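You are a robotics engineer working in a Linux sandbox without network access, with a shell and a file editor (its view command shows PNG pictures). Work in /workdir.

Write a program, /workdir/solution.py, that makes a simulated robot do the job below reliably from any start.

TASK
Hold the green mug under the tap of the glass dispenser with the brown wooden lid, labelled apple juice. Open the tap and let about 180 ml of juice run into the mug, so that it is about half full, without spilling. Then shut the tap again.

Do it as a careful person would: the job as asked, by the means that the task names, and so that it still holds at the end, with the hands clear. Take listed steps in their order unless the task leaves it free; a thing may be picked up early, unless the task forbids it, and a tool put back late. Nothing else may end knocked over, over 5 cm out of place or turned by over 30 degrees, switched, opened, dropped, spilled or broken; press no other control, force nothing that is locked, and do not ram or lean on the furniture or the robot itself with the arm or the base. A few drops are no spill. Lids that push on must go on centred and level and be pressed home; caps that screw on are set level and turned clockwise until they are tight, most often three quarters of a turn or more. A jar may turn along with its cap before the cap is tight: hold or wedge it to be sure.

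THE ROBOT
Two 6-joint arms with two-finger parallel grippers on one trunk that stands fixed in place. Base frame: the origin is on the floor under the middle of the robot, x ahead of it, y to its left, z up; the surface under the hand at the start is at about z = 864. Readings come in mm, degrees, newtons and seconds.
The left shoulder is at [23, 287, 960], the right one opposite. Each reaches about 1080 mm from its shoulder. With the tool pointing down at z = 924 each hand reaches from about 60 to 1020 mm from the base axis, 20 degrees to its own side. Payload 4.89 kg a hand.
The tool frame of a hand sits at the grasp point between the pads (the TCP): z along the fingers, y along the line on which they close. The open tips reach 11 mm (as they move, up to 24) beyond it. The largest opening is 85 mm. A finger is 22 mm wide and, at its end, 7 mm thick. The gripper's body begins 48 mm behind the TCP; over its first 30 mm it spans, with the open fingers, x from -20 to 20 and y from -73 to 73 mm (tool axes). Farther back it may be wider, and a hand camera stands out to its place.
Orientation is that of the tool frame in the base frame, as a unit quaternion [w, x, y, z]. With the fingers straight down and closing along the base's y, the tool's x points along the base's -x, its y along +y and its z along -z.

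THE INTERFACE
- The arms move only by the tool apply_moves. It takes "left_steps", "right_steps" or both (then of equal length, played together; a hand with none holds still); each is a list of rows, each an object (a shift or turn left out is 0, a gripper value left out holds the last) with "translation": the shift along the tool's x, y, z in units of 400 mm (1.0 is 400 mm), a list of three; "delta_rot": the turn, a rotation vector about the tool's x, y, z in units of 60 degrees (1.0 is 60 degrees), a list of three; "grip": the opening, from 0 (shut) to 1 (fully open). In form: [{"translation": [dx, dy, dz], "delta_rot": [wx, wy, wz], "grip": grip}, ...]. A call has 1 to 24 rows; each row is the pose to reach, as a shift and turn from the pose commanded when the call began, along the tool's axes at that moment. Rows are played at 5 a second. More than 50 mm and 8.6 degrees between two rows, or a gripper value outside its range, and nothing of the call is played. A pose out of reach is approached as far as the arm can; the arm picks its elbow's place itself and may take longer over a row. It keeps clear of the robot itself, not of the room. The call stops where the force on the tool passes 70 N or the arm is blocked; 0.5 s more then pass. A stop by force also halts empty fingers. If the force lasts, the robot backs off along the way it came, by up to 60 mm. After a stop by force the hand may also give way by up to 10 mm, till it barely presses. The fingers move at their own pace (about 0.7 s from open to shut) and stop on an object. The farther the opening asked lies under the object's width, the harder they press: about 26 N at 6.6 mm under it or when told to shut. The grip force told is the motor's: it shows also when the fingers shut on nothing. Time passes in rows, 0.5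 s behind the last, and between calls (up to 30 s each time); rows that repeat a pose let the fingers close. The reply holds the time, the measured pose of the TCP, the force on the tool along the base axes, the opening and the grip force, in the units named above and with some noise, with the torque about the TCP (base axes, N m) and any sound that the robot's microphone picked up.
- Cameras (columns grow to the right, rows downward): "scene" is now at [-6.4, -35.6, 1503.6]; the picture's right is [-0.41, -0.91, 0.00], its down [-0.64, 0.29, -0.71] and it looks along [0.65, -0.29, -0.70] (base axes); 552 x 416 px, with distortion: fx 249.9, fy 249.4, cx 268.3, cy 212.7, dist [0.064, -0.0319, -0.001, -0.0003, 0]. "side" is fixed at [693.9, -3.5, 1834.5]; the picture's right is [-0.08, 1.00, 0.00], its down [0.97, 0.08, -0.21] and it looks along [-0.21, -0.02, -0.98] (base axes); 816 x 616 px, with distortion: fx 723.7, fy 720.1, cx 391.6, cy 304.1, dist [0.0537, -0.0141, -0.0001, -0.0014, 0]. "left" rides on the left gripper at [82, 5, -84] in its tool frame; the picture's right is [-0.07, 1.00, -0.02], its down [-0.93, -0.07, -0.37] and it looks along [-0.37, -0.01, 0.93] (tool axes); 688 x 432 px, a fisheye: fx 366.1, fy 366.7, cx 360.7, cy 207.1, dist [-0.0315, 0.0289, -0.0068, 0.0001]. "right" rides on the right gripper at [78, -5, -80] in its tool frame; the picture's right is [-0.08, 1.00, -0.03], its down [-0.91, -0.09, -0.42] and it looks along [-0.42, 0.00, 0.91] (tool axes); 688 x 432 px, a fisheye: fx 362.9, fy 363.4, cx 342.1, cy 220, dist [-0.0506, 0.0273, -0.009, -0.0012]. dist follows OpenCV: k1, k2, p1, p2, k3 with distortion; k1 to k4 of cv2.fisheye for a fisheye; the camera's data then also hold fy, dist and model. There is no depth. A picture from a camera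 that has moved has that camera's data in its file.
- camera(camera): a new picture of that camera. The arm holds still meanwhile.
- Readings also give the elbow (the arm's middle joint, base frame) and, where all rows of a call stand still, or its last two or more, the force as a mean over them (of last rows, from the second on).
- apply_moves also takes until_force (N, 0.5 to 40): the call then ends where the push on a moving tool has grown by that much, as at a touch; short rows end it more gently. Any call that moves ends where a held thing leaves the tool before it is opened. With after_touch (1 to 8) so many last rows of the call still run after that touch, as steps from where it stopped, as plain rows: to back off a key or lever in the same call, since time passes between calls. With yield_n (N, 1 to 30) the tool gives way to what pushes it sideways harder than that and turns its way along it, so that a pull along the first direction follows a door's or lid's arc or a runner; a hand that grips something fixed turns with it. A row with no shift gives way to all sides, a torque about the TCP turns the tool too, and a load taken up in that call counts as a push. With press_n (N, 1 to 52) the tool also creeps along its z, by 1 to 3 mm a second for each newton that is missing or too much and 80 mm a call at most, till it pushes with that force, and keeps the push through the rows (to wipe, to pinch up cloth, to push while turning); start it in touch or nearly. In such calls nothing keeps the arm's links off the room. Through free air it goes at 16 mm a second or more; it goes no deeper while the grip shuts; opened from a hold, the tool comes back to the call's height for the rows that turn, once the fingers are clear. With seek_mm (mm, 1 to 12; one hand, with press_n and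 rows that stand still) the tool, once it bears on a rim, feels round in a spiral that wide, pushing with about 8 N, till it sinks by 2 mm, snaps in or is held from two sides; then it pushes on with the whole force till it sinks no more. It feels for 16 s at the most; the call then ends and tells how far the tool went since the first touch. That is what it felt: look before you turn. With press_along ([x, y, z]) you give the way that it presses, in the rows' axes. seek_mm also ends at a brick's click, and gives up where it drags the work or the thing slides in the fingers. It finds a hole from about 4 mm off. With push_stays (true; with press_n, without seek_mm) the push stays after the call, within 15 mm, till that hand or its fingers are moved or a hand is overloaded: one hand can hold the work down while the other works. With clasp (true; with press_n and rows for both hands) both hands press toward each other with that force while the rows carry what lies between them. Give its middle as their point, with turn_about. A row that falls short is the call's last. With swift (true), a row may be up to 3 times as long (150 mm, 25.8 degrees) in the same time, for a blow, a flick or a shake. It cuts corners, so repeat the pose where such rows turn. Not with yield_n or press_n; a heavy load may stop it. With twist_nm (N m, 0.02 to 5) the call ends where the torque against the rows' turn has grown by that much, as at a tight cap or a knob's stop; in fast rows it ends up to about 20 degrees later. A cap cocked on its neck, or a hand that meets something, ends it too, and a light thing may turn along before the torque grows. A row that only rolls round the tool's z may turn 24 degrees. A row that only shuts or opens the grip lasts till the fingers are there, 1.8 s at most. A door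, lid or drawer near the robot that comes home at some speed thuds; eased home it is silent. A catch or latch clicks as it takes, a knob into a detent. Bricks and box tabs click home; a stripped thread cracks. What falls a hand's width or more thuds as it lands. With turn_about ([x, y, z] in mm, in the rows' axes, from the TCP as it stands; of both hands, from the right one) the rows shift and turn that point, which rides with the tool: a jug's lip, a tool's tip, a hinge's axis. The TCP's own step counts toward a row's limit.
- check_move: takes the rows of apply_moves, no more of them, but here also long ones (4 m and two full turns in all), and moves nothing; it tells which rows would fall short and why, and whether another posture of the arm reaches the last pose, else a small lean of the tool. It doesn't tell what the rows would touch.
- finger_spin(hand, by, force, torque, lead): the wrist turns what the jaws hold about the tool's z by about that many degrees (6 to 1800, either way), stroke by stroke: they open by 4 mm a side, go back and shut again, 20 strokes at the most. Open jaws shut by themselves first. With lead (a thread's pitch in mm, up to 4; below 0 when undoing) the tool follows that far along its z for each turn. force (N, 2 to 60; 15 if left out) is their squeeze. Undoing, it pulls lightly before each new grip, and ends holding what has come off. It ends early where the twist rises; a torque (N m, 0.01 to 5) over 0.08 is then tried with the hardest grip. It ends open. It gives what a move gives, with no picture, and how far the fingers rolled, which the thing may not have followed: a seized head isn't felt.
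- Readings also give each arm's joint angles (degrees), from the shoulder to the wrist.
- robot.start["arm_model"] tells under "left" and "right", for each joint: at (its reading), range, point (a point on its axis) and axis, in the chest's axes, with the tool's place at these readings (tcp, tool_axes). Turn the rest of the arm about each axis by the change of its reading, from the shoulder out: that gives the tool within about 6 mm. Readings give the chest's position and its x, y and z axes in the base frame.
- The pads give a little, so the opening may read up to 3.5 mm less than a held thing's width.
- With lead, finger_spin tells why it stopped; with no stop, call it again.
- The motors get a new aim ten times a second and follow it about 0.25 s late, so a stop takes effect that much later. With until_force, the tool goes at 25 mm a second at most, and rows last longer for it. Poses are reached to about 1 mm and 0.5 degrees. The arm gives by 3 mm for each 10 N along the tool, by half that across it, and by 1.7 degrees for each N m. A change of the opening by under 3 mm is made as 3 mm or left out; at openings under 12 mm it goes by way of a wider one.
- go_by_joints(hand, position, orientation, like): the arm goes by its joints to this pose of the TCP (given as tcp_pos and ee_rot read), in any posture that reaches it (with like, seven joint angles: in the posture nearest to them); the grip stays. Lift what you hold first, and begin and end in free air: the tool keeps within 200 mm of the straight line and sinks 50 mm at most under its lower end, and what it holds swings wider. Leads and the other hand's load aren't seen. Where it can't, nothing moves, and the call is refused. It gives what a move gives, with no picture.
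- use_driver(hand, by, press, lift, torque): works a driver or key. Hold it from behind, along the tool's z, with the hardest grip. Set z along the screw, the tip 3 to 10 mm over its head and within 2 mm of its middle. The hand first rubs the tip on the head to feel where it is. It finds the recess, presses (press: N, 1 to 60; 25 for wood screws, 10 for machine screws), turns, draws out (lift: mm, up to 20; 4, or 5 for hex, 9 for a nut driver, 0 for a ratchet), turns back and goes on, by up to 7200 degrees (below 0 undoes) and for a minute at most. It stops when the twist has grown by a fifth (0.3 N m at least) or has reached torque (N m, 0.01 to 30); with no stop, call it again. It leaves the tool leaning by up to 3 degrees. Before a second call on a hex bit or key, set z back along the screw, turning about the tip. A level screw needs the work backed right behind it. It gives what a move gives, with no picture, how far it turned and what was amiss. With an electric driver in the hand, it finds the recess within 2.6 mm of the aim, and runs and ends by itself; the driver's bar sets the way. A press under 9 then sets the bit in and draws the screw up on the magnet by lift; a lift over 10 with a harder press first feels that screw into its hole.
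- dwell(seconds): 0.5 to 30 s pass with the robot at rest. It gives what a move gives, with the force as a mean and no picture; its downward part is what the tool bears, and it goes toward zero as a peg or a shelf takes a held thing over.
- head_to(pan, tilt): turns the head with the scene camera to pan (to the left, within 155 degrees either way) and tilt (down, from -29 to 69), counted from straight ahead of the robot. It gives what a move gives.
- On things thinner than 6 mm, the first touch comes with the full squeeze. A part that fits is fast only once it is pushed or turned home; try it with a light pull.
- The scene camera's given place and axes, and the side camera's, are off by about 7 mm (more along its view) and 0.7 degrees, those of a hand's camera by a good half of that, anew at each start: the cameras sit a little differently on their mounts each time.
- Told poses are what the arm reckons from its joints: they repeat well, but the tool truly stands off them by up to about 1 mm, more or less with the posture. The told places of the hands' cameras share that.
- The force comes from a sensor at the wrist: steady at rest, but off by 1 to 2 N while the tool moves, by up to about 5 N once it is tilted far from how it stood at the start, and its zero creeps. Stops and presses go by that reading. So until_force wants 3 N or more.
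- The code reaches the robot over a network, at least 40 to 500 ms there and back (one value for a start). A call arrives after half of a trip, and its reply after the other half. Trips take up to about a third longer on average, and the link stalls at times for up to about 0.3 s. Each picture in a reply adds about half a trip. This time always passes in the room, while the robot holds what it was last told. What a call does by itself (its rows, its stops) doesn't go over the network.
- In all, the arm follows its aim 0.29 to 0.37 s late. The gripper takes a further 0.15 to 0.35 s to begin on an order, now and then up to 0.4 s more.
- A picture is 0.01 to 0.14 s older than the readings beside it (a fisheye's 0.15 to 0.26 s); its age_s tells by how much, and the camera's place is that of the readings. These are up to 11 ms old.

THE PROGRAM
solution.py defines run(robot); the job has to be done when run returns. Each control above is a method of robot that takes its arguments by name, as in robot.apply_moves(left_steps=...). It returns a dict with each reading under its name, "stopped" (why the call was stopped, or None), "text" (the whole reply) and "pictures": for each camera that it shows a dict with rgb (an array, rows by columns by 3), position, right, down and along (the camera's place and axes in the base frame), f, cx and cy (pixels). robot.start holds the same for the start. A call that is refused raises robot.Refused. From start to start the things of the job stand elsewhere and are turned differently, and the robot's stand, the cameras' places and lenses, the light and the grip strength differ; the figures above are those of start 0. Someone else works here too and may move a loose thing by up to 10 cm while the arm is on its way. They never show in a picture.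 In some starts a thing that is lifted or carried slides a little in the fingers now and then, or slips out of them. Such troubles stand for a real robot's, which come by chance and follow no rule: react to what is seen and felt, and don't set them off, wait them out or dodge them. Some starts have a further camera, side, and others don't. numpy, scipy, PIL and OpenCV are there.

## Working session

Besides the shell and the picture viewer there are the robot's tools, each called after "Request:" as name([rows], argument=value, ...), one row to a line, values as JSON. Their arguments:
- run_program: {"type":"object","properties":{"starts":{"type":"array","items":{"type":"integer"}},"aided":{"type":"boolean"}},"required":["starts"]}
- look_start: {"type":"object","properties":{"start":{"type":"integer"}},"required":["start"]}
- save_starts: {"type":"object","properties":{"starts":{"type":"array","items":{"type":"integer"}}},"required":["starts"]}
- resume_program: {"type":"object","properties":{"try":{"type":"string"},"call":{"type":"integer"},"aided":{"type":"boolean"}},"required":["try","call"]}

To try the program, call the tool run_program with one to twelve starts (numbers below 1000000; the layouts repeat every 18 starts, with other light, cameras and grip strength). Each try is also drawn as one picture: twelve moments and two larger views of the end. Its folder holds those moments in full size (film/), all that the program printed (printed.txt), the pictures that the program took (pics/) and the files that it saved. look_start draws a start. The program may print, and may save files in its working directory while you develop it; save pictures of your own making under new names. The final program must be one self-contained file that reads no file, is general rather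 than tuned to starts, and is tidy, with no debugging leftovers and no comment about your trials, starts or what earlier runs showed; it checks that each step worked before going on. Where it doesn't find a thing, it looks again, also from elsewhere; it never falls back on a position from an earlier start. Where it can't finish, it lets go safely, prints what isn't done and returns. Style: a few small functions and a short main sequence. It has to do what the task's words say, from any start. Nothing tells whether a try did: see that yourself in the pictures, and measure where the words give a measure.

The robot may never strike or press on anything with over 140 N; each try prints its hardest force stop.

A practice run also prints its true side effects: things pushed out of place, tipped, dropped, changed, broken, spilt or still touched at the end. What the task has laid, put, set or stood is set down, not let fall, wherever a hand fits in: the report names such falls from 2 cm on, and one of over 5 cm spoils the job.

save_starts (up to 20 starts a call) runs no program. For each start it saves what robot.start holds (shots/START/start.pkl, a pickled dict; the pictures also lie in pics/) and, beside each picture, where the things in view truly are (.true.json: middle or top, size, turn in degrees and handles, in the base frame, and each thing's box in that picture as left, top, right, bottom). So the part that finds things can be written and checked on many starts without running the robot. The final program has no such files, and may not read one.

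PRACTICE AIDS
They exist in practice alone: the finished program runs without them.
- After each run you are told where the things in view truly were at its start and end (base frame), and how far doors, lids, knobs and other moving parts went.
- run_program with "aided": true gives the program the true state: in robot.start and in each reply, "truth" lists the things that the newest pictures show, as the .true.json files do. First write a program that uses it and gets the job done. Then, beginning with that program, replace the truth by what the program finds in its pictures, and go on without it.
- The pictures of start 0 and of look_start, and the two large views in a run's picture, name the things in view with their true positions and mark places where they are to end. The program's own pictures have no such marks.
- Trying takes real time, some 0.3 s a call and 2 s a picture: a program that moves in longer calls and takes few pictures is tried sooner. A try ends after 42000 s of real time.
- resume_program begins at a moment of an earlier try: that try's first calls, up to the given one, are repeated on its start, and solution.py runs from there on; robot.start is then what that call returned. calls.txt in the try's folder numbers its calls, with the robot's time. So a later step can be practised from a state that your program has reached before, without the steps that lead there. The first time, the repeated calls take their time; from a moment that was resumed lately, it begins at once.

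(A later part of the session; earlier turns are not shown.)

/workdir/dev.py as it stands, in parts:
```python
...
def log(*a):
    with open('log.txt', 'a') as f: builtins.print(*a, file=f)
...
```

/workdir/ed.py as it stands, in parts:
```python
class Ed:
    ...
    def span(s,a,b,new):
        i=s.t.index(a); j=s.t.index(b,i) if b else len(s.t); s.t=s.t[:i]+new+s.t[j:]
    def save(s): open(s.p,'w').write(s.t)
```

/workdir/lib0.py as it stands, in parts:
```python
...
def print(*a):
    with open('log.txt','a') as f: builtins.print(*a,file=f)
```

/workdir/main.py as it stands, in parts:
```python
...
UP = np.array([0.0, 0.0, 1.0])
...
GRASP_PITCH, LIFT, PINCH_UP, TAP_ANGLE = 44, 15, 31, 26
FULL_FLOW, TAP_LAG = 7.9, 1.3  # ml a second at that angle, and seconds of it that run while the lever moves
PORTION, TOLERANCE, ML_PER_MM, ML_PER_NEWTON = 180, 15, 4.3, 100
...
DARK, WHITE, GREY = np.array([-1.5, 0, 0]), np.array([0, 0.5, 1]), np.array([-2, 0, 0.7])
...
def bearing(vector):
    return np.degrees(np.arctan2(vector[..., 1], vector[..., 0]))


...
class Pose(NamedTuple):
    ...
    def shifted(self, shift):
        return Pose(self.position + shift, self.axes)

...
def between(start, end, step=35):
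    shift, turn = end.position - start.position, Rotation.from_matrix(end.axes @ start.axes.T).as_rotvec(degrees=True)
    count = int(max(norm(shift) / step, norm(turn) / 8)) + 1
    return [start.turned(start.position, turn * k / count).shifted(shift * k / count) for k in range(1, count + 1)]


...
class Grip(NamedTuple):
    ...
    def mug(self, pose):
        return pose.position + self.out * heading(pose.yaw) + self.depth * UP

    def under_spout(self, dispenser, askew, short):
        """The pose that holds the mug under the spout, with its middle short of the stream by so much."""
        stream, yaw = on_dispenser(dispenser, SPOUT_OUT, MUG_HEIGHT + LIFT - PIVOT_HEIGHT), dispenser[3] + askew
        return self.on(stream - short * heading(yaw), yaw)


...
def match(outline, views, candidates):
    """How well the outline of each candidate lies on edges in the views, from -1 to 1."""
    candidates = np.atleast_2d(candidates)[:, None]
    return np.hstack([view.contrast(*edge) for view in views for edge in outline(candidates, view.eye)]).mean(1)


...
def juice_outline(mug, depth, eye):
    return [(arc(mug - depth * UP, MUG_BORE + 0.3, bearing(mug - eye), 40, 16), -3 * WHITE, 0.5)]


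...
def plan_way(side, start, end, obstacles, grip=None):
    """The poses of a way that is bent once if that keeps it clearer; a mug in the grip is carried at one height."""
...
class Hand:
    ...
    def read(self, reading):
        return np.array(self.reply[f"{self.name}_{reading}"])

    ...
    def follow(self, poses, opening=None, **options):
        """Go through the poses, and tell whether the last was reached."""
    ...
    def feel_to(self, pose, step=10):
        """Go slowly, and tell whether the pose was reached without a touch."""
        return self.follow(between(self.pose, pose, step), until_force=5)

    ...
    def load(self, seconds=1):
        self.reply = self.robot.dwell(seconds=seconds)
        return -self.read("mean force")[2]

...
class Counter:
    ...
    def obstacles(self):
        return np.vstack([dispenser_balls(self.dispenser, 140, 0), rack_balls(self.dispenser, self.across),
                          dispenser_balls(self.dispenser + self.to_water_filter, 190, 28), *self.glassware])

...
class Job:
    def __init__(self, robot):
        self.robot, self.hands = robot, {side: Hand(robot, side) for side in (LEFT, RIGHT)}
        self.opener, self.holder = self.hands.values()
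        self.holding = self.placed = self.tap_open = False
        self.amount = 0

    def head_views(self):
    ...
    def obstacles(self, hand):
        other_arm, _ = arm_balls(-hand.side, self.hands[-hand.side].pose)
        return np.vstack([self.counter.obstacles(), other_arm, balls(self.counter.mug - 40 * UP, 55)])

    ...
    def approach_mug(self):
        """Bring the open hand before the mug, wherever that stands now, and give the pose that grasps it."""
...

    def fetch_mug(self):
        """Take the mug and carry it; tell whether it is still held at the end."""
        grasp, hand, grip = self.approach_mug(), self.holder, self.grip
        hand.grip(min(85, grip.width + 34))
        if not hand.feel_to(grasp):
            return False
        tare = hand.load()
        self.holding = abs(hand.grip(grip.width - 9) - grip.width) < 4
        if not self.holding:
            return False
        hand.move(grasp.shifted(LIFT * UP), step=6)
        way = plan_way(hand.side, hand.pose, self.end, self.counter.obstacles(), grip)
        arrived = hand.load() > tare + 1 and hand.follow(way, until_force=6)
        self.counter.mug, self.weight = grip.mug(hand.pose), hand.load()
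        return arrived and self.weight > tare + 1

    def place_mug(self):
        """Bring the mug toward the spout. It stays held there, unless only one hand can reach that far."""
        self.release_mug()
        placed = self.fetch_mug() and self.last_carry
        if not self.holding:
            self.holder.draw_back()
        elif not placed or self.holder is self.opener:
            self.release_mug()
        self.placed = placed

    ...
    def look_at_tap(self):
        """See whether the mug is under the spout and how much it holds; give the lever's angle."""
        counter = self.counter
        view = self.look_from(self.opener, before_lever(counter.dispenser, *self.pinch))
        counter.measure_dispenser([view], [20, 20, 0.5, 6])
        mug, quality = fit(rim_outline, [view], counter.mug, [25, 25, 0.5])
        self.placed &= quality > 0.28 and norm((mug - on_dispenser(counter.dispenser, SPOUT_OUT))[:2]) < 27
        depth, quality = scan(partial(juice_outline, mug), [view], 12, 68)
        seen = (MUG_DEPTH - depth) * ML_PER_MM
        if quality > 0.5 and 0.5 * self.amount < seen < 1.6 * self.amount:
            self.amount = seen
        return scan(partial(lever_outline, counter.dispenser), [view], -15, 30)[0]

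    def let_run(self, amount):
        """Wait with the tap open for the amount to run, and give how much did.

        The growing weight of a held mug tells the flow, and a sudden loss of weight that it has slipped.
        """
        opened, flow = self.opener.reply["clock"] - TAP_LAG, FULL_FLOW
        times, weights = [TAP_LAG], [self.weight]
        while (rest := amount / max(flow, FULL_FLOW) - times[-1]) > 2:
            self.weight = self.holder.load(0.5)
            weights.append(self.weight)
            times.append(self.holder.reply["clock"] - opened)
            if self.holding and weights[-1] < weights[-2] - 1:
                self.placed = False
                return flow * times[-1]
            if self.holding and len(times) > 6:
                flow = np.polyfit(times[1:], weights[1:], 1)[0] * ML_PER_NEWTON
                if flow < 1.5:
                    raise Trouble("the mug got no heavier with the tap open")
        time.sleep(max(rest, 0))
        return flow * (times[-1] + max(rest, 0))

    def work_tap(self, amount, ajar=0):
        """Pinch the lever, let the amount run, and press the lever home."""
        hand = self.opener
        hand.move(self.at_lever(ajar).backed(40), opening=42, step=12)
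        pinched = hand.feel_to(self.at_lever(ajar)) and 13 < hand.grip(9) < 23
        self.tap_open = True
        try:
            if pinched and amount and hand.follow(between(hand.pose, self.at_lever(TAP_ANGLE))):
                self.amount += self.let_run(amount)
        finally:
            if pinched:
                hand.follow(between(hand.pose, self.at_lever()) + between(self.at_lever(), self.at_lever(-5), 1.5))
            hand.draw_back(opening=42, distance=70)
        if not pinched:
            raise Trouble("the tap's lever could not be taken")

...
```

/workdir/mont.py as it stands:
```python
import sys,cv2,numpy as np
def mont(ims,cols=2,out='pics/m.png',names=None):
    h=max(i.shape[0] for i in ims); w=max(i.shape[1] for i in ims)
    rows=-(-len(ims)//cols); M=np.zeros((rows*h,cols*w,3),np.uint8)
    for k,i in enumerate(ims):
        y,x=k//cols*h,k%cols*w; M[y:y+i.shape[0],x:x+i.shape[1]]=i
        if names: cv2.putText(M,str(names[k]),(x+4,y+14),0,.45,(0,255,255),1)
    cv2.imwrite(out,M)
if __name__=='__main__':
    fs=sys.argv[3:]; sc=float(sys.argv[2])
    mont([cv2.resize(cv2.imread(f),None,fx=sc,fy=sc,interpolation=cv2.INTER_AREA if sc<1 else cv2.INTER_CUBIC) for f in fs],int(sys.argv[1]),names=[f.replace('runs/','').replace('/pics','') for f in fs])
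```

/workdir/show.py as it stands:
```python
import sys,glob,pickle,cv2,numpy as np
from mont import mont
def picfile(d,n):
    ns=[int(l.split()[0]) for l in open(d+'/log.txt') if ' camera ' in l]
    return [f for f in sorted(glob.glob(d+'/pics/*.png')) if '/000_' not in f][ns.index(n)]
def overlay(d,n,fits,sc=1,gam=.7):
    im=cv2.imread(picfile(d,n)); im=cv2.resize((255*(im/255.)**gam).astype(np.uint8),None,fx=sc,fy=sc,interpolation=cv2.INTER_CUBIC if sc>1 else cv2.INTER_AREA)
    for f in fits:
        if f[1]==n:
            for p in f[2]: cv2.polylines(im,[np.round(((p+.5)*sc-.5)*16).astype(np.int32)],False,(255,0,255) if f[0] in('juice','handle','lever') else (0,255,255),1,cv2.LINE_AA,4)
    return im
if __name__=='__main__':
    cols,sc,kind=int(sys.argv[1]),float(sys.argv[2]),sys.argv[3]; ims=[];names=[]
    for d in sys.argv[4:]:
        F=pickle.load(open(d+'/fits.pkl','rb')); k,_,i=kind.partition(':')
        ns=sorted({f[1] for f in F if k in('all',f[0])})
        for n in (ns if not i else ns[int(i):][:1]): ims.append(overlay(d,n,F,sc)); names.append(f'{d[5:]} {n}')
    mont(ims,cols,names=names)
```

```bash
cd /workdir && cp main.py main_v3.py && cat ed.py && python3 - <<'EOF'
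s = open('main.py').read()
def rep(a, b):
    global s
    assert s.count(a) == 1, (s.count(a), a)
    s = s.replace(a, b)
rep("bearing(mug - eye), 40, 16), -3 * WHITE, 0.5)]", "bearing(mug - eye), 25, 16), -3 * WHITE, 0.5)]")
rep("        self.amount = 0\n", "        self.amount = self.time_open = 0\n")
rep("if quality > 0.5 and 0.5 * self.amount < seen < 1.6 * self.amount:",
    "if quality > 0.4 and 0.5 * self.amount < seen < 1.3 * FULL_FLOW * self.time_open:")
a, b = s.index("    def let_run(self, amount):"), s.index("    def work_tap(self")
s = s[:a] + '''    def let_run(self, amount):
        """Wait with the tap open for the amount to run, and give the flow and how long it ran.

        The growing weight of a held mug tells the flow. If it drops or stops growing, the mug has slipped.
        """
        opened, flow = self.opener.reply["clock"] - TAP_LAG, FULL_FLOW
        times, weights = [TAP_LAG], [self.weight]
        while (rest := amount / max(flow, FULL_FLOW) - times[-1]) > 2:
            self.weight = self.holder.load(0.5)
            weights.append(self.weight)
            times.append(self.holder.reply["clock"] - opened)
            if self.holding:
                growth = np.polyfit(times[1:], weights[1:], 1)[0] * ML_PER_NEWTON if len(times) > 6 else flow
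                self.placed = growth > 1.5 and weights[-1] > weights[-2] - 1
                if not self.placed:
                    return FULL_FLOW, times[-1]
                flow = growth
        time.sleep(max(rest, 0))
        return flow, times[-1] + max(rest, 0)

''' + s[b:]
rep("                self.amount += self.let_run(amount)\n",
    "                flow, seconds = self.let_run(amount)\n"
    "                self.amount += flow * seconds\n"
    "                self.time_open += seconds\n")
open('main.py', 'w').write(s)
EOF
cat main.py dev.py > solution.py; awk 'length > 120 {print FILENAME": "FNR}' main.py; python3 -c "import ast;ast.parse(open('/workdir/solution.py').read())"; cat rep.py; cat lev.py
```

```text
class Ed:
    def __init__(s,p='main.py'): s.p=p; s.t=open(p).read()
    def rep(s,a,b):
        assert a in s.t,a
        s.t=s.t.replace(a,b)
    def span(s,a,b,new):
        i=s.t.index(a); j=s.t.index(b,i) if b else len(s.t); s.t=s.t[:i]+new+s.t[j:]
    def save(s): open(s.p,'w').write(s.t)
import sys,glob,re,numpy as np
for d in sorted(sum((glob.glob(f'runs/{a}*') for a in sys.argv[1:]),[]),key=lambda d:(d[:8],int(d.split('start')[1]))):
    t=open(d+'/log.txt').read(); s=int(d.split('start')[1]); o=[]
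    for l in t.split('\n'):
        w=l.split()
        if 'stance' in l:
            n=re.sub(r"[ ']",'',l[9:])
            if n not in [x for x in o if x[0]=='('][-1:]: o.append(n)
        elif 'grasp yaw' in l: o.append('g'+w[-1])
        elif '== fetch' in l: o.append('F'+w[2][0])
        elif '== work_tap' in l: o.append(f'run{w[4]}@{w[6]}')
        elif '== look' in l: o.append(f'[{float(w[2]):.1f}d {w[4]}ml {w[-1][0]} r{q["rim"]} j{q["juice"]} s{q["stand"]}]')
        elif 'stopped' in l and 'changed by as much' not in l: o.append('STOP:'+l[l.index('stopped'):][:90])
        m=re.match(r'  fit\d+ (\w+) \[.*?\] (\S+)',l)
        if m: q=dict(globals().get('q',{}),**{m[1]:m[2][1:]})
    print(s,f'L{s%18}',*o)
import sys,glob,pickle,cv2,numpy as np
from mont import mont
from show import picfile
ims=[];names=[]
for d in sorted(sum((glob.glob(f'runs/{a}*') for a in sys.argv[1:]),[]),key=lambda d:(d[:8],int(d.split('start')[1]))):
    F=[f for f in pickle.load(open(d+'/fits.pkl','rb')) if f[0]=='juice']
    if not F: continue
    f=F[-1]; im=cv2.imread(picfile(d,f[1])); p=f[2][0]; x0=int(p[:,0].mean())-75
    c=im[:130,x0:x0+150]; c=cv2.resize((255*(c/max(c.max(),1))**.55).astype(np.uint8),None,fx=1.6,fy=1.6,interpolation=cv2.INTER_CUBIC)
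    for q in p[::4]: cv2.circle(c,tuple(np.round((q-[x0,0]+.5)*1.6-.5).astype(int).tolist()),1,(255,0,255),-1)
    ims.append(c); names.append(f'{d[14:]} {f[3][0]:.1f} {f[4]:.2f}')
mont(ims,6,names=names)
```

```bash
cd /workdir && diff main_v3.py main.py; cat main.py dev.py | cmp - solution.py && echo "solution = main+dev"; ls runs | tail -5
```

```text
257c257
<     return [(arc(mug - depth * UP, MUG_BORE + 0.3, bearing(mug - eye), 40, 16), -3 * WHITE, 0.5)]
---
>     return [(arc(mug - depth * UP, MUG_BORE + 0.3, bearing(mug - eye), 25, 16), -3 * WHITE, 0.5)]
548c548
<         self.amount = 0
---
>         self.amount = self.time_open = 0
663c663
<         if quality > 0.5 and 0.5 * self.amount < seen < 1.6 * self.amount:
---
>         if quality > 0.4 and 0.5 * self.amount < seen < 1.3 * FULL_FLOW * self.time_open:
668c668
<         """Wait with the tap open for the amount to run, and give how much did.
---
>         """Wait with the tap open for the amount to run, and give the flow and how long it ran.
670c670
<         The growing weight of a held mug tells the flow, and a sudden loss of weight that it has slipped.
---
>         The growing weight of a held mug tells the flow. If it drops or stops growing, the mug has slipped.
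678,684c678,683
<             if self.holding and weights[-1] < weights[-2] - 1:
<                 self.placed = False
<                 return flow * times[-1]
<             if self.holding and len(times) > 6:
<                 flow = np.polyfit(times[1:], weights[1:], 1)[0] * ML_PER_NEWTON
<                 if flow < 1.5:
<                     raise Trouble("the mug got no heavier with the tap open")
---
>             if self.holding:
>                 growth = np.polyfit(times[1:], weights[1:], 1)[0] * ML_PER_NEWTON if len(times) > 6 else flow
>                 self.placed = growth > 1.5 and weights[-1] > weights[-2] - 1
>                 if not self.placed:
>                     return FULL_FLOW, times[-1]
>                 flow = growth
686c685
<         return flow * (times[-1] + max(rest, 0))
---
>         return flow, times[-1] + max(rest, 0)
696c695,697
<                 self.amount += self.let_run(amount)
---
>                 flow, seconds = self.let_run(amount)
>                 self.amount += flow * seconds
>                 self.time_open += seconds
solution = main+dev
023_start214
024_start203
024_start219
024_start227
024_start232
```

Request:
run_program(starts=[227,235,243,247], aided=true)

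```text
start 227: the program ran to its end; ended at 189 s after 83 calls; force stops 0; side effects: none; picture: runs/025_start227/film.png
truly, at the start (base frame, mm): mug middle [867.0, 123.0, 904.0], turned 131.0 degrees
truly, at the end (base frame, mm): mug middle [908.0, -122.0, 904.0], turned 130.0 degrees
truly, parts that move: juice dispenser tap turns from 0 (shut) to 60 (open) degrees: 0 at the start, 0 to 25.2 on the way, 0 at the end; granola dispenser crank turns from 0 (shut) to 360 (open) degrees: 0 at the start, 0 to 0 on the way, 0 at the end; maple syrup pump slides from 0 (shut) to 13 (open) mm: -0 at the start, -0 to -0 on the way, -0 at the end; water filter tap turns from 0 (shut) to 60 (open) degrees: 0 at the start, 0 to 0 on the way, 0 at the end; buffet top drawer slides from 0 (shut) to 380 (open) mm: 0 at the start, 0 to 0 on the way, 0 at the end
Done: about 168 ml are in the mug, the tap is shut.

start 235: the program ran to its end; ended at 160 s after 77 calls; force stops 0; side effects: none; picture: runs/025_start235/film.png
truly, at the start (base frame, mm): mug middle [546.0, -29.0, 897.0], turned 12.0 degrees; filter upper tank middle [700.0, 198.0, 1182.0], turned -148.0 degrees; water filter tap middle [641.0, 291.0, 1059.0], turned to 0.0 degrees (shut 0.0, open 60.0); water filter middle [685.0, 222.0, 991.0], turned -148.0 degrees; juice glass middle [474.0, 155.0, 901.0], turned 148.0 degrees; juice glass middle [461.0, 250.0, 901.0], turned 178.0 degrees; juice dispenser tap middle [640.0, -49.0, 1059.0], turned to 0.0 degrees (shut 0.0, open 60.0); juice dispenser lid middle [745.0, -61.0, 1223.0], turned -97.0 degrees; water jug middle [503.0, 418.0, 937.0], turned -144.0 degrees; mini cherry jam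 middle [448.0, -286.0, 877.0], turned -66.0 degrees; juice dispenser middle [718.0, -58.0, 1031.0], turned -97.0 degrees; mini cherry jam middle [498.0, -280.0, 877.0], turned -65.0 degrees
truly, at the end (base frame, mm): mug middle [621.0, -51.0, 897.0], turned 42.0 degrees; water filter tap middle [641.0, 291.0, 1059.0], turned to 0.0 degrees (shut 0.0, open 60.0); filter upper tank middle [700.0, 198.0, 1182.0], turned -148.0 degrees; granola dispenser lid middle [766.0, -420.0, 1353.0], turned -94.0 degrees; granola dispenser crank middle [691.0, -414.0, 1045.0], turned to 0.0 degrees (shut 0.0, open 360.0); water jug middle [503.0, 418.0, 937.0], turned -144.0 degrees; juice glass middle [461.0, 250.0, 901.0], turned 178.0 degrees; water filter middle [685.0, 222.0, 991.0], turned -148.0 degrees; mini cherry jam middle [448.0, -286.0, 877.0], turned -66.0 degrees
truly, parts that move: water filter tap turns from 0 (shut) to 60 (open) degrees: 0 at the start, 0 to 0 on the way, 0 at the end; juice dispenser tap turns from 0 (shut) to 60 (open) degrees: 0 at the start, 0 to 25.7 on the way, 0 at the end; granola dispenser crank turns from 0 (shut) to 360 (open) degrees: 0 at the start, 0 to 0 on the way, 0 at the end; maple syrup pump slides from 0 (shut) to 13 (open) mm: -0 at the start, -0 to -0 on the way, -0 at the end; buffet top drawer slides from 0 (shut) to 380 (open) mm: 0 at the start, 0 to 0 on the way, 0 at the end
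Done: about 185 ml are in the mug, the tap is shut.

start 243: the program ran to its end; ended at 248 s after 119 calls; force stops 0; side effects: none; picture: runs/025_start243/film.png
truly, at the start (base frame, mm): mug middle [450.0, -17.0, 910.0], turned 19.0 degrees; water filter tap middle [620.0, 344.0, 1071.0], turned to 0.0 degrees (shut 0.0, open 60.0); filter upper tank middle [721.0, 300.0, 1195.0], turned -114.0 degrees; juice glass middle [470.0, 157.0, 914.0], turned 132.0 degrees; juice dispenser tap middle [679.0, 9.0, 1071.0], turned to 0.0 degrees (shut 0.0, open 60.0); juice glass middle [476.0, 277.0, 914.0], turned -148.0 degrees; water filter middle [696.0, 311.0, 1003.0], turned -114.0 degrees; water jug middle [486.0, 426.0, 949.0], turned -139.0 degrees; juice dispenser lid middle [758.0, -59.0, 1236.0], turned -131.0 degrees; mini cherry jam middle [509.0, -243.0, 889.0], turned -75.0 degrees; mini cherry jam middle [560.0, -245.0, 889.0], turned -74.0 degrees; juice dispenser middle [738.0, -42.0, 1043.0], turned -131.0 degrees; mini apricot jam middle [506.0, -315.0, 889.0], turned -91.0 degrees
truly, at the end (base frame, mm): mug middle [657.0, 29.0, 910.0], turned 49.0 degrees; water filter tap middle [620.0, 344.0, 1071.0], turned to 0.0 degrees (shut 0.0, open 60.0); filter upper tank middle [721.0, 300.0, 1195.0], turned -114.0 degrees; water jug middle [486.0, 426.0, 949.0], turned -139.0 degrees; juice glass middle [476.0, 277.0, 914.0], turned -148.0 degrees; water filter middle [696.0, 311.0, 1003.0], turned -114.0 degrees; mini apricot jam middle [506.0, -315.0, 889.0], turned -91.0 degrees; granola dispenser lid middle [823.0, -385.0, 1366.0], turned -89.0 degrees
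truly, parts that move: water filter tap turns from 0 (shut) to 60 (open) degrees: 0 at the start, 0 to 0 on the way, 0 at the end; juice dispenser tap turns from 0 (shut) to 60 (open) degrees: 0 at the start, 0 to 25 on the way, 0 at the end; maple syrup pump slides from 0 (shut) to 13 (open) mm: -0 at the start, -0 to -0 on the way, -0 at the end; granola dispenser crank turns from 0 (shut) to 360 (open) degrees: 0 at the start, 0 to 0 on the way, 0 at the end; buffet top drawer slides from 0 (shut) to 380 (open) mm: 0 at the start, 0 to 0 on the way, 0 at the end
Done: about 170 ml are in the mug, the tap is shut.

start 247: the program ran to its end; ended at 163 s after 79 calls; force stops 0; side effects: none; picture: runs/025_start247/film.png
truly, at the start (base frame, mm): mug middle [454.0, 94.0, 898.0], turned 130.0 degrees; filter upper tank middle [671.0, 345.0, 1183.0], turned -131.0 degrees; water filter tap middle [587.0, 417.0, 1059.0], turned to 0.0 degrees (shut 0.0, open 60.0); granola dispenser crank middle [702.0, -310.0, 1046.0], turned to 0.0 degrees (shut 0.0, open 360.0); granola dispenser lid middle [777.0, -305.0, 1354.0], turned -86.0 degrees; water filter middle [650.0, 363.0, 991.0], turned -131.0 degrees; juice dispenser tap middle [610.0, 43.0, 1059.0], turned to 0.0 degrees (shut 0.0, open 60.0); juice dispenser lid middle [715.0, 43.0, 1224.0], turned -90.0 degrees; mini apricot jam middle [504.0, -272.0, 877.0], turned -64.0 degrees; mini apricot jam middle [467.0, -305.0, 877.0], turned -47.0 degrees; mini honey middle [551.0, -323.0, 877.0], turned -60.0 degrees; mini honey middle [512.0, -357.0, 877.0], turned -22.0 degrees; mini cherry jam middle [456.0, -218.0, 877.0], turned -30.0 degrees; mini cherry jam middle [418.0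, -252.0, 877.0], turned -30.0 degrees; jam tray middle [517.0, -306.0, 862.0], turned -48.0 degrees; mini plum jam middle [600.0, -373.0, 877.0], turned -34.0 degrees
truly, at the end (base frame, mm): mug middle [581.0, 47.0, 898.0], turned 100.0 degrees; filter upper tank middle [671.0, 345.0, 1183.0], turned -131.0 degrees; water filter tap middle [587.0, 417.0, 1059.0], turned to 0.0 degrees (shut 0.0, open 60.0); granola dispenser lid middle [777.0, -305.0, 1354.0], turned -86.0 degrees; water filter middle [650.0, 363.0, 991.0], turned -131.0 degrees; granola dispenser crank middle [702.0, -310.0, 1046.0], turned to 0.0 degrees (shut 0.0, open 360.0); juice glass middle [380.0, 312.0, 902.0], turned -134.0 degrees; water jug middle [396.0, 486.0, 937.0], turned -136.0 degrees; juice glass middle [388.0, 204.0, 902.0], turned -133.0 degrees; juice dispenser tap middle [609.0, 42.0, 1059.0], turned to 0.0 degrees (shut 0.0, open 60.0); juice dispenser lid middle [712.0, 42.0, 1224.0], turned -88.0 degrees
truly, parts that move: water filter tap turns from 0 (shut) to 60 (open) degrees: 0 at the start, 0 to 0 on the way, 0 at the end; granola dispenser crank turns from 0 (shut) to 360 (open) degrees: 0 at the start, 0 to 0 on the way, 0 at the end; juice dispenser tap turns from 0 (shut) to 60 (open) degrees: 0 at the start, 0 to 24 on the way, 0 at the end; maple syrup pump slides from 0 (shut) to 13 (open) mm: -0 at the start, -0 to -0 on the way, -0 at the end; buffet top drawer slides from 0 (shut) to 380 (open) mm: 0 at the start, 0 to 0 on the way, 0 at the end
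Done: about 185 ml are in the mug, the tap is shut.
```

```bash
cd /workdir && python3 rep.py 025 && python3 lev.py 025 && ls runs/025_start227 runs/025_start227/pics runs/025_start227/film
```

```text
227 L11 (1,B,-40,18)(-1,0,60) gL-56 gL-60 FF gL-68 FT [-0.3d 0ml T r.47 j.42 s.55] run180@- [-0.4d 168ml T r.46 j.62 s.56]
235 L1 (-1,B,40,18)(1,0,60) gR4 gR2 FT [1.4d 0ml T r.48 j.49 s.56] run180@- [1.2d 163ml T r.44 j.84 s.56] [0.7d 164ml T r.44 j.84 s.56] run181@- [0.9d 185ml T r.43 j.67 s.56]
243 L9 (-1,B,40,18)(1,0,60) gR-3 gR-5 FF gR-11 FF gR-13 FF gR-11 FT [0.4d 0ml T r.46 j.43 s.61] run180@- [0.4d 170ml T r.43 j.84 s.58]
247 L13 (-1,B,40,18)(1,0,60) gR72 gR70 FT [0.8d 0ml T r.47 j.49 s.58] run170@- [0.8d 149ml T r.45 j.92 s.58] [0.1d 150ml T r.44 j.92 s.58] run181@- [-0.2d 185ml T r.44 j.66 s.57]
runs/025_start227:
calls.txt
film
film.png
fits.pkl
log.txt
pics
printed.txt
solution.py

runs/025_start227/film:
00_0s.png
01_11s.png
02_29s.png
03_42s.png
04_60s.png
05_72s.png
06_93s.png
07_112s.png
08_134s.png
09_150s.png
10_185s.png
11_189s.png

runs/025_start227/pics:
000_left.json
000_left.png
000_right.json
000_right.png
000_scene.json
000_scene.png
000_side.json
000_side.png
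003_left.json
003_left.png
008_right.json
008_right.png
010_scene.json
010_scene.png
014_right.json
014_right.png
018_right.json
018_right.png
024_left.json
024_left.png
028_left.json
028_left.png
048_left.json
048_left.png
052_left.json
052_left.png
067_right.json
067_right.png
096_right.json
096_right.png
107_scene.json
107_scene.png
```

View /workdir/pics/m.png

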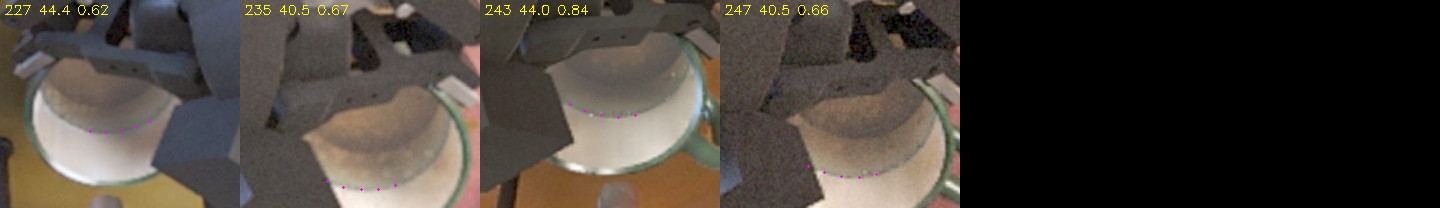

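View /workdir/runs/025_start243/film.png

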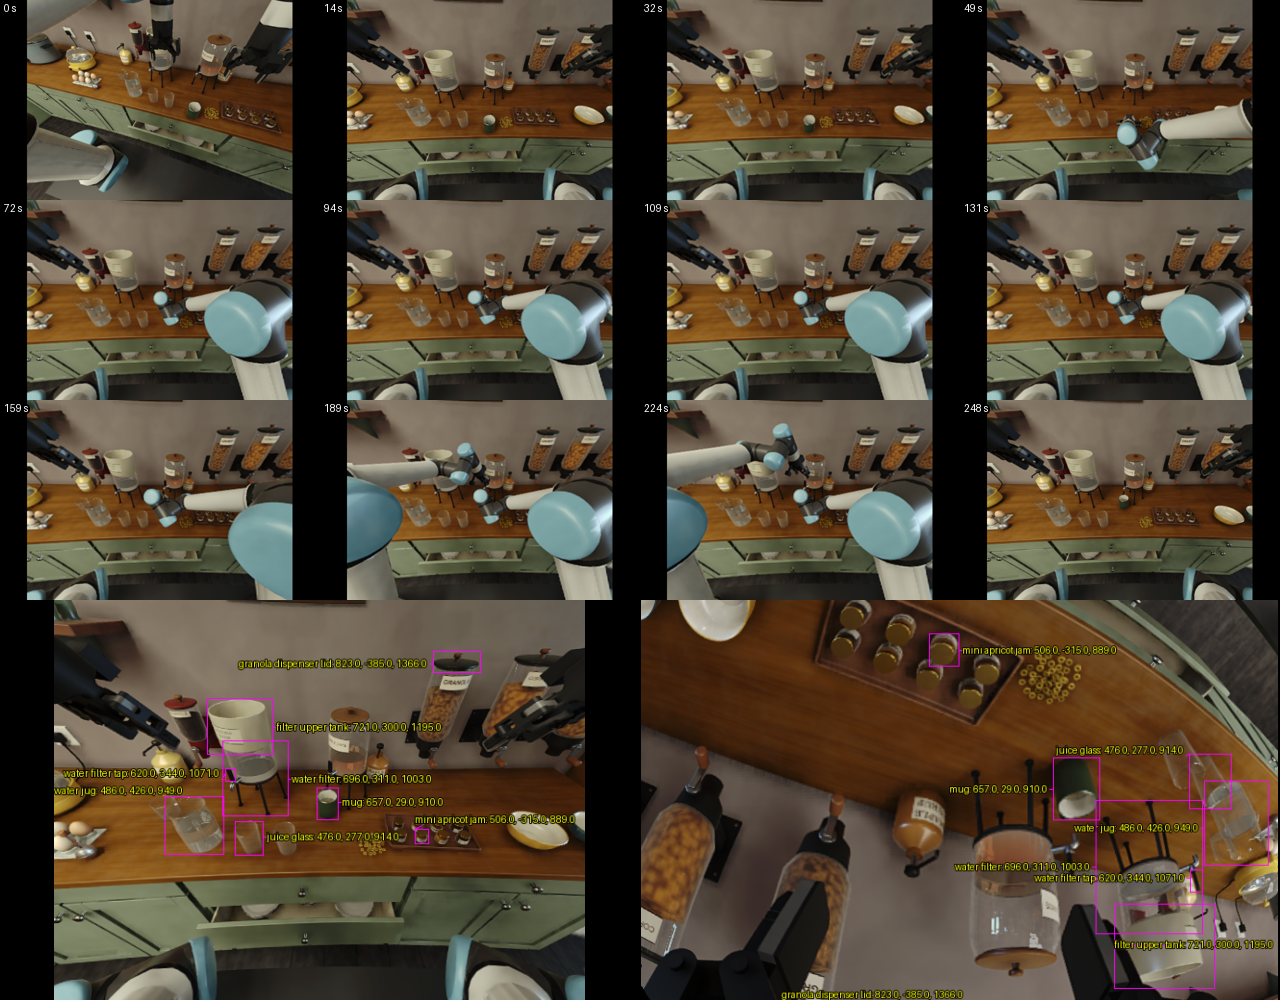

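```bash
cd /workdir && grep -v "fit.* finger\|TRUE tap\|stance" runs/025_start243/log.txt | sed -n 25,125p | cut -c1-200
```

```text
14 camera left
   TRUE mug [436.4 -17.5 955. ] -16.0 0
  fit11 stand [ 753.5  -60.2 1048.6  -42.4] 0.62 [0.64, 0.61]
15 32.1 L 15  [381.2, 321.4, 1320.3] F [-0.9, -1.2, -2.0] w 85.1 0.0  
16 35.5 R 11  [412.7, -34.1, 1182.4] F [-0.3, 0.2, 1.2] w 85.1 0.1  
17 36.8 dwell [-0.37, -1.34, -2.25] [-0.09, 0.25, 0.71]
18 camera right
   TRUE mug [436.4 -17.5 955. ] -16.0 0
  fit13 mug [435.8 -21.3 957.5] 0.58 
  fit14 handle [-15.] 0.56 
  grasp yaw R-5
19 41.3 R 9  [379.3, -16.6, 991.9] F [-2.2, -1.0, -1.1] w 85.1 0.0  
20 42.7 dwell [-0.22, -1.12, -2.1] [-2.14, -0.99, -1.34]
21 camera right
   TRUE mug [436.4 -17.5 955. ] -16.0 0
  fit16 mug [437.  -19.5 955.8] 0.58 [0.55, 0.61]
  fit17 handle [-43.5] 0.21 
22 45.0 R 2  [379.3, -16.5, 992.2] F [-2.1, -0.7, -1.3] w 85.1 0.1  
23 49.3 R 9 5 [436.4, -18.9, 934.7] F [-2.0, -0.2, -1.4] w 85.1 0.1  
24 51.2 dwell [-0.24, -1.14, -2.08] [-2.32, -0.22, -1.35]
25 53.7 R 2  [436.9, -19.7, 935.1] F [-3.1, -0.4, -1.8] w 81.3 66.3  
26 55.3 R 3  [437.1, -19.0, 950.2] F [-2.2, 0.3, -3.5] w 81.3 66.2  
27 57.3 dwell [-0.2, -1.11, -2.13] [-2.12, 0.24, -3.44]
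28 67.0 R 15 6 [645.8, 23.4, 948.4] F [-2.6, -0.4, -2.2] w 81.3 66.8  
29 68.9 dwell [-0.16, -1.13, -2.14] [-2.64, -0.32, -2.19]
== fetch_mug False amount 0 flow - placed False
30 72.5 R 16 5 [645.8, 23.5, 935.0] F [-2.1, -0.4, -0.7] w 81.3 67.1 stopped in row 13 (right hand): the force on the tool changed by as much as was asked; the commanded pose now lies on the row's lin
31 74.3 R 2  [645.8, 23.5, 935.0] F [-2.2, -0.9, -1.1] w 85.1 0.2  
32 76.5 R 6  [588.0, 25.6, 990.9] F [-3.0, -0.6, -1.2] w 85.1 0.1  
33 78.0 R 2  [588.1, 25.6, 990.9] F [-2.8, -0.4, -1.4] w 85.1 0.0  
34 80.4 R 6  [569.4, -35.8, 1148.4] F [-0.2, 0.3, 0.0] w 85.1 0.1  
35 81.8 dwell [-0.42, -0.96, -2.56] [-0.11, 0.23, -0.23]
36 camera right
   TRUE mug [646.4  23.8 955. ] -13.0 0
  fit19 mug [646.7  22.3 954.9] 0.64 
  fit20 handle [-11.5] 0.45 
  grasp yaw R-11
37 86.2 R 7  [590.3, 34.1, 988.6] F [-2.0, -1.2, -1.6] w 85.1 0.2  
38 87.8 dwell [-0.49, -0.89, -2.45] [-2.4, -1.27, -1.3]
39 camera right
   TRUE mug [646.4  23.8 955. ] -13.0 0
  fit22 mug [647.3  22.7 956. ] 0.57 [0.61, 0.53]
  fit23 handle [-53.] 0.21 
40 90.1 R 2  [590.3, 33.8, 988.8] F [-2.4, -1.1, -1.2] w 85.1 0.0  
41 94.4 R 8 5 [647.0, 22.7, 934.4] F [-2.3, -0.8, -1.7] w 85.1 0.1  
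42 96.2 dwell [-0.36, -1.01, -2.41] [-2.53, -0.97, -1.88]
43 98.8 R 2  [646.8, 22.7, 934.8] F [-2.8, -1.2, -2.2] w 79.4 66.1  
44 100.5 R 3  [647.3, 22.7, 950.3] F [-2.1, 0.3, -3.4] w 79.4 66.2  
45 102.4 dwell [-0.37, -1.03, -2.4] [-2.42, 0.35, -3.52]
46 103.9 R 2 6 [645.9, 22.2, 948.6] F [-2.4, -0.6, -2.5] w 79.4 65.6  
47 105.8 dwell [-0.37, -1.04, -2.43] [-2.15, -0.51, -2.39]
== fetch_mug False amount 0 flow - placed False
48 109.4 R 16 5 [646.4, 22.2, 934.9] F [-2.8, -0.2, -1.4] w 79.4 65.4 stopped in row 13 (right hand): the force on the tool changed by as much as was asked; the commanded pose now lies on the row's li
49 111.2 R 2  [646.4, 22.2, 934.9] F [-2.7, -0.4, -1.0] w 85.1 0.1  
50 113.5 R 6  [588.6, 24.2, 990.3] F [-2.1, -0.4, -2.4] w 85.1 0.1  
51 114.9 R 2  [588.8, 24.2, 990.2] F [-2.0, -0.6, -2.1] w 85.1 0.0  
52 117.2 R 6  [568.4, -37.0, 1147.0] F [-1.0, -0.6, -0.3] w 85.1 0.2  
53 118.6 dwell [-0.68, -1.18, -2.29] [-1.19, -0.36, -0.16]
54 camera right
   TRUE mug [645.8  22.7 955. ] -4.0 0
  fit25 mug [646.   20.2 955.7] 0.64 
  fit26 handle [-3.] 0.35 
  grasp yaw R-13
55 123.0 R 8  [589.6, 33.0, 990.5] F [-2.3, -0.6, -1.8] w 85.1 0.1  
56 124.4 dwell [-0.78, -0.51, -2.07] [-2.66, -0.38, -1.88]
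57 camera right
   TRUE mug [645.8  22.7 955. ] -4.0 0
  fit28 mug [646.7  20.8 955.5] 0.58 [0.63, 0.52]
  fit29 handle [-55.] 0.24 
58 126.8 R 2  [589.7, 33.0, 990.4] F [-2.7, -0.4, -1.9] w 85.1 0.0  
59 131.0 R 9 5 [647.1, 20.7, 934.7] F [-2.6, -0.6, -1.7] w 85.1 0.0  
60 133.0 dwell [-0.81, -0.52, -2.1] [-2.34, -0.5, -1.67]
61 135.0 R 2  [646.9, 20.7, 934.8] F [-1.9, -0.7, -0.9] w 80.9 65.3  
62 136.6 R 3  [647.3, 20.7, 949.5] F [-2.1, -0.9, -3.5] w 80.9 66.0  
63 138.6 dwell [-0.79, -0.49, -2.08] [-2.16, -0.78, -3.63]
64 140.0 R 2 6 [646.8, 21.6, 948.7] F [-1.8, -1.0, -2.5] w 80.9 65.5  
65 141.9 dwell [-0.84, -0.58, -2.16] [-1.74, -0.98, -2.45]
== fetch_mug False amount 0 flow - placed False
66 145.4 R 16 5 [646.8, 22.0, 934.8] F [-1.4, -1.0, -0.6] w 80.9 65.7 stopped in row 13 (right hand): the force on the tool changed by as much as was asked; the commanded pose now lies on the row's li
67 147.2 R 2  [646.8, 22.0, 934.8] F [-1.5, -0.9, -1.3] w 85.1 0.1  
68 149.5 R 6  [589.2, 24.4, 990.2] F [-1.9, -0.7, -1.5] w 85.1 0.1  
69 150.9 R 2  [589.3, 24.4, 990.2] F [-2.2, -0.7, -1.8] w 85.1 0.1  
70 153.2 R 6  [569.3, -37.1, 1146.9] F [-1.1, -0.4, -0.5] w 85.1 0.0  
71 154.5 dwell [-0.58, -0.91, -2.1] [-0.84, -0.22, 0.58]
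72 camera right
   TRUE mug [645.6  22.5 955. ] 6.0 0
  fit31 mug [645.9  20.1 955.4] 0.66 
  fit32 handle [9.] 0.24 
  grasp yaw R-11
73 158.7 R 7  [589.5, 30.6, 988.7] F [-2.7, -0.5, -1.7] w 85.1 0.0  
74 160.1 dwell [-0.67, -1.13, -2.07] [-2.49, -0.01, -1.73]
75 camera right
   TRUE mug [645.6  22.5 955. ] 6.0 0
  fit34 mug [646.9  20.7 955.7] 0.58 [0.64, 0.52]
  fit35 handle [-52.5] 0.23 
76 162.5 R 2  [589.2, 30.9, 989.4] F [-2.5, 0.1, -1.8] w 85.1 0.0  
77 166.7 R 9 5 [646.8, 20.6, 934.9] F [-2.0, -0.3, -1.0] w 85.1 0.0  
78 168.6 dwell [-0.56, -1.09, -2.03] [-2.25, -0.34, -1.12]
79 171.0 R 2  [646.6, 20.2, 935.7] F [-2.7, -0.4, 1.7] w 81.3 66.4  
80 172.7 R 3  [646.9, 20.3, 949.7] F [-2.5, -0.1, -2.6] w 81.3 66.0  
81 174.7 dwell [-0.55, -1.12, -2.06] [-2.42, -0.07, -2.82]
```

```bash
cd /workdir && cat > t26.py <<'EOF'
import glob,re,json,numpy as np
for d in sorted(glob.glob('runs/01[2-9]*')+glob.glob('runs/02*')):
    try: L=open(d+'/log.txt').read().split('\n')
    except: continue
    for i,l in enumerate(L):
        if '== fetch_mug' not in l: continue
        j=max(k for k in range(i) if ' camera ' in L[k]); side=L[j].split()[2]; blk=L[j:i]
        W=[-json.loads(re.findall(r'\[.*?\]',x)[side=='right'])[2] for x in blk if ' dwell ' in x]
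        mv=[x for x in blk if re.match(r'\d+ \S+ [LR] ',x)]
        w=[float(x.split(' w ')[1].split()[0]) for x in mv]
        z=json.loads(re.findall(r'\[.*?\]',mv[-1])[0])[2]
        st=[x[x.index('stopped'):][:110] for x in mv if 'stopped' in x]
        nx=[x for x in L[i:] if re.match(r'\d+ \S+ %s '%side[0].upper(),x)]
        dz=z-json.loads(re.findall(r'\[.*?\]',nx[0])[0])[2] if nx else np.nan
        if len(W)>=2 and (l.split()[2]!='True' or dz<10 or W[-1]-W[0]<1.5):
            print(d[5:],l.split()[2],[round(x-W[0],1) for x in W[1:]],'w',w[-3:],'down %.1f'%dz,'' if 'stopped' in nx[0] else 'NOTOUCH',*[s[30:] for s in st])
        elif len(W)>=2: globals().setdefault('ok',[]).append([W[1]-W[0],W[-1]-W[0],dz])
print(len(ok),np.percentile(ok,[0,10,50,90,100],axis=0).round(1))
EOF
python3 t26.py
```

```text
013_start11 False [2.9] w [80.8, 80.8, 80.0] down 0.0  the force on the tool changed by as much as was asked; the commanded pose now li
013_start11 False [2.2] w [80.8, 80.8, 80.5] down 0.0  the force on the tool changed by as much as was asked; the commanded pose now li
013_start15 True [1.9, 2.6] w [81.2, 81.2, 81.2] down 9.2 
014_start2 False [6.7] w [80.3, 80.3, 79.6] down -0.1   the force on the tool changed by as much as was asked; the commanded pose now l
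014_start5 False [5.5] w [80.2, 80.2, 79.9] down 0.0   the force on the tool changed by as much as was asked; the commanded pose now l
014_start5 True [5.1, 4.7] w [80.2, 80.2, 80.2] down 9.9 
019_start11 False [2.6, -2.0] w [80.8, 80.8, 80.0] down 0.0  the force on the tool changed by as much as was asked; the commanded pose now li
019_start11 True [2.2, 2.0] w [79.5, 79.5, 79.2] down 9.9 
019_start124 True [2.4, 1.4] w [79.9, 79.9, 79.9] down 12.6 
019_start16 True [3.6, 2.7] w [10.8, 10.8, 10.8] down -0.4 
019_start34 False [2.2, 0.6] w [10.8, 10.8, 10.4] down 0.1 
019_start52 False [1.1, -0.1] w [10.8, 10.8, 10.8] down 11.8 
019_start52 True [3.1, 3.0] w [10.8, 10.8, 10.8] down 1.0 
019_start52 False [3.6, 0.4] w [10.8, 10.8, 10.8] down 13.2 
019_start52 True [5.6, 5.0] w [10.8, 10.8, 10.8] down 8.7 
019_start70 False [4.9, -1.5] w [10.8, 10.8, 10.4] down 0.1   the force on the tool changed by as much as was asked; the commanded pose now l
020_start190 False [4.2, 3.6] w [80.7, 80.7, 79.6] down 0.1  the force on the tool changed by as much as was asked; the commanded pose now li
020_start190 False [3.3, 0.6] w [79.2, 79.2, 79.2] down 0.2  the force on the tool changed by as much as was asked; the commanded pose now li
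020_start195 False [3.9, -3.6] w [81.1, 81.1, 80.4] down -0.1  the force on the tool changed by as much as was asked; the commanded pose now li
020_start197 False [4.4, -3.8] w [80.3, 80.3, 79.6] down 0.0   the force on the tool changed by as much as was asked; the commanded pose now l
023_start192 True [3.6, 1.3] w [80.4, 80.4, 80.4] down 10.9 
023_start204 True [1.9, 1.7] w [79.6, 79.6, 79.2] down 9.5 
023_start209 False [3.2, -3.5] w [10.7, 10.7, 10.4] down 0.1  the force on the tool changed by as much as was asked; the commanded pose now li
024_start227 True [4.1, 3.7] w [79.2, 79.2, 79.6] down 0.0 
024_start232 False [5.0, 3.4] w [10.8, 10.8, 10.8] down -0.1   the force on the tool changed by as much as was asked; the commanded pose now l
024_start232 True [5.5, 5.0] w [10.8, 10.8, 10.8] down 1.9 
025_start227 False [3.7, -2.3] w [79.6, 79.6, 80.1] down 0.0  the force on the tool changed by as much as was asked; the commanded pose now li
025_start227 True [3.9, 3.7] w [80.3, 80.3, 79.2] down 4.4 
025_start243 False [2.1, 0.8] w [81.3, 81.3, 81.3] down 13.4 
025_start243 False [1.6, 0.5] w [79.4, 79.4, 79.4] down 13.7 
025_start243 False [2.0, 0.8] w [80.9, 80.9, 80.9] down 13.9 
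52 [[ 1.4  1.6 10.1]
 [ 2.4  1.8 11.2]
 [ 3.7  3.5 12.8]
 [ 5.5  5.  15.1]
 [ 7.6  7.3 21. ]]
```

```bash
cd /workdir && python3 - <<'EOF'
from ed import Ed
e = Ed()
e.span("    def fetch_mug(self):", "    def place_mug(self):", '''    def fetch_mug(self):
        """Take the mug and carry it; tell whether it still hangs in the fingers, clear of the counter, at the end."""
        grasp, hand, grip = self.approach_mug(), self.holder, self.grip
        hand.grip(min(85, grip.width + 34))
        self.holding = hand.feel_to(grasp) and grip.holds(hand.grip(grip.width - 9))
        if not self.holding or not hand.follow(between(grasp, grasp.shifted(LIFT * UP), 6)):
            return False
        arrived = hand.follow(plan_way(hand.side, hand.pose, self.end, self.counter.obstacles(), grip), until_force=6)
        clear = arrived and hand.feel_to(self.end.shifted(-6 * UP), step=1.5) and hand.follow([self.end])
        self.counter.mug, self.weight = grip.mug(hand.pose), hand.load()
        return clear and grip.holds(hand.read("gripper_width"))

''')
e.rep('''    def under_spout(self, dispenser, askew, short):''', '''    def holds(self, opening):
        return abs(opening - self.width) < 4

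    def under_spout(self, dispenser, askew, short):''')
e.save()
EOF
cat main.py dev.py > solution.py; awk 'length > 120 {print FILENAME": "FNR}' main.py
```

```text
(no output)
```

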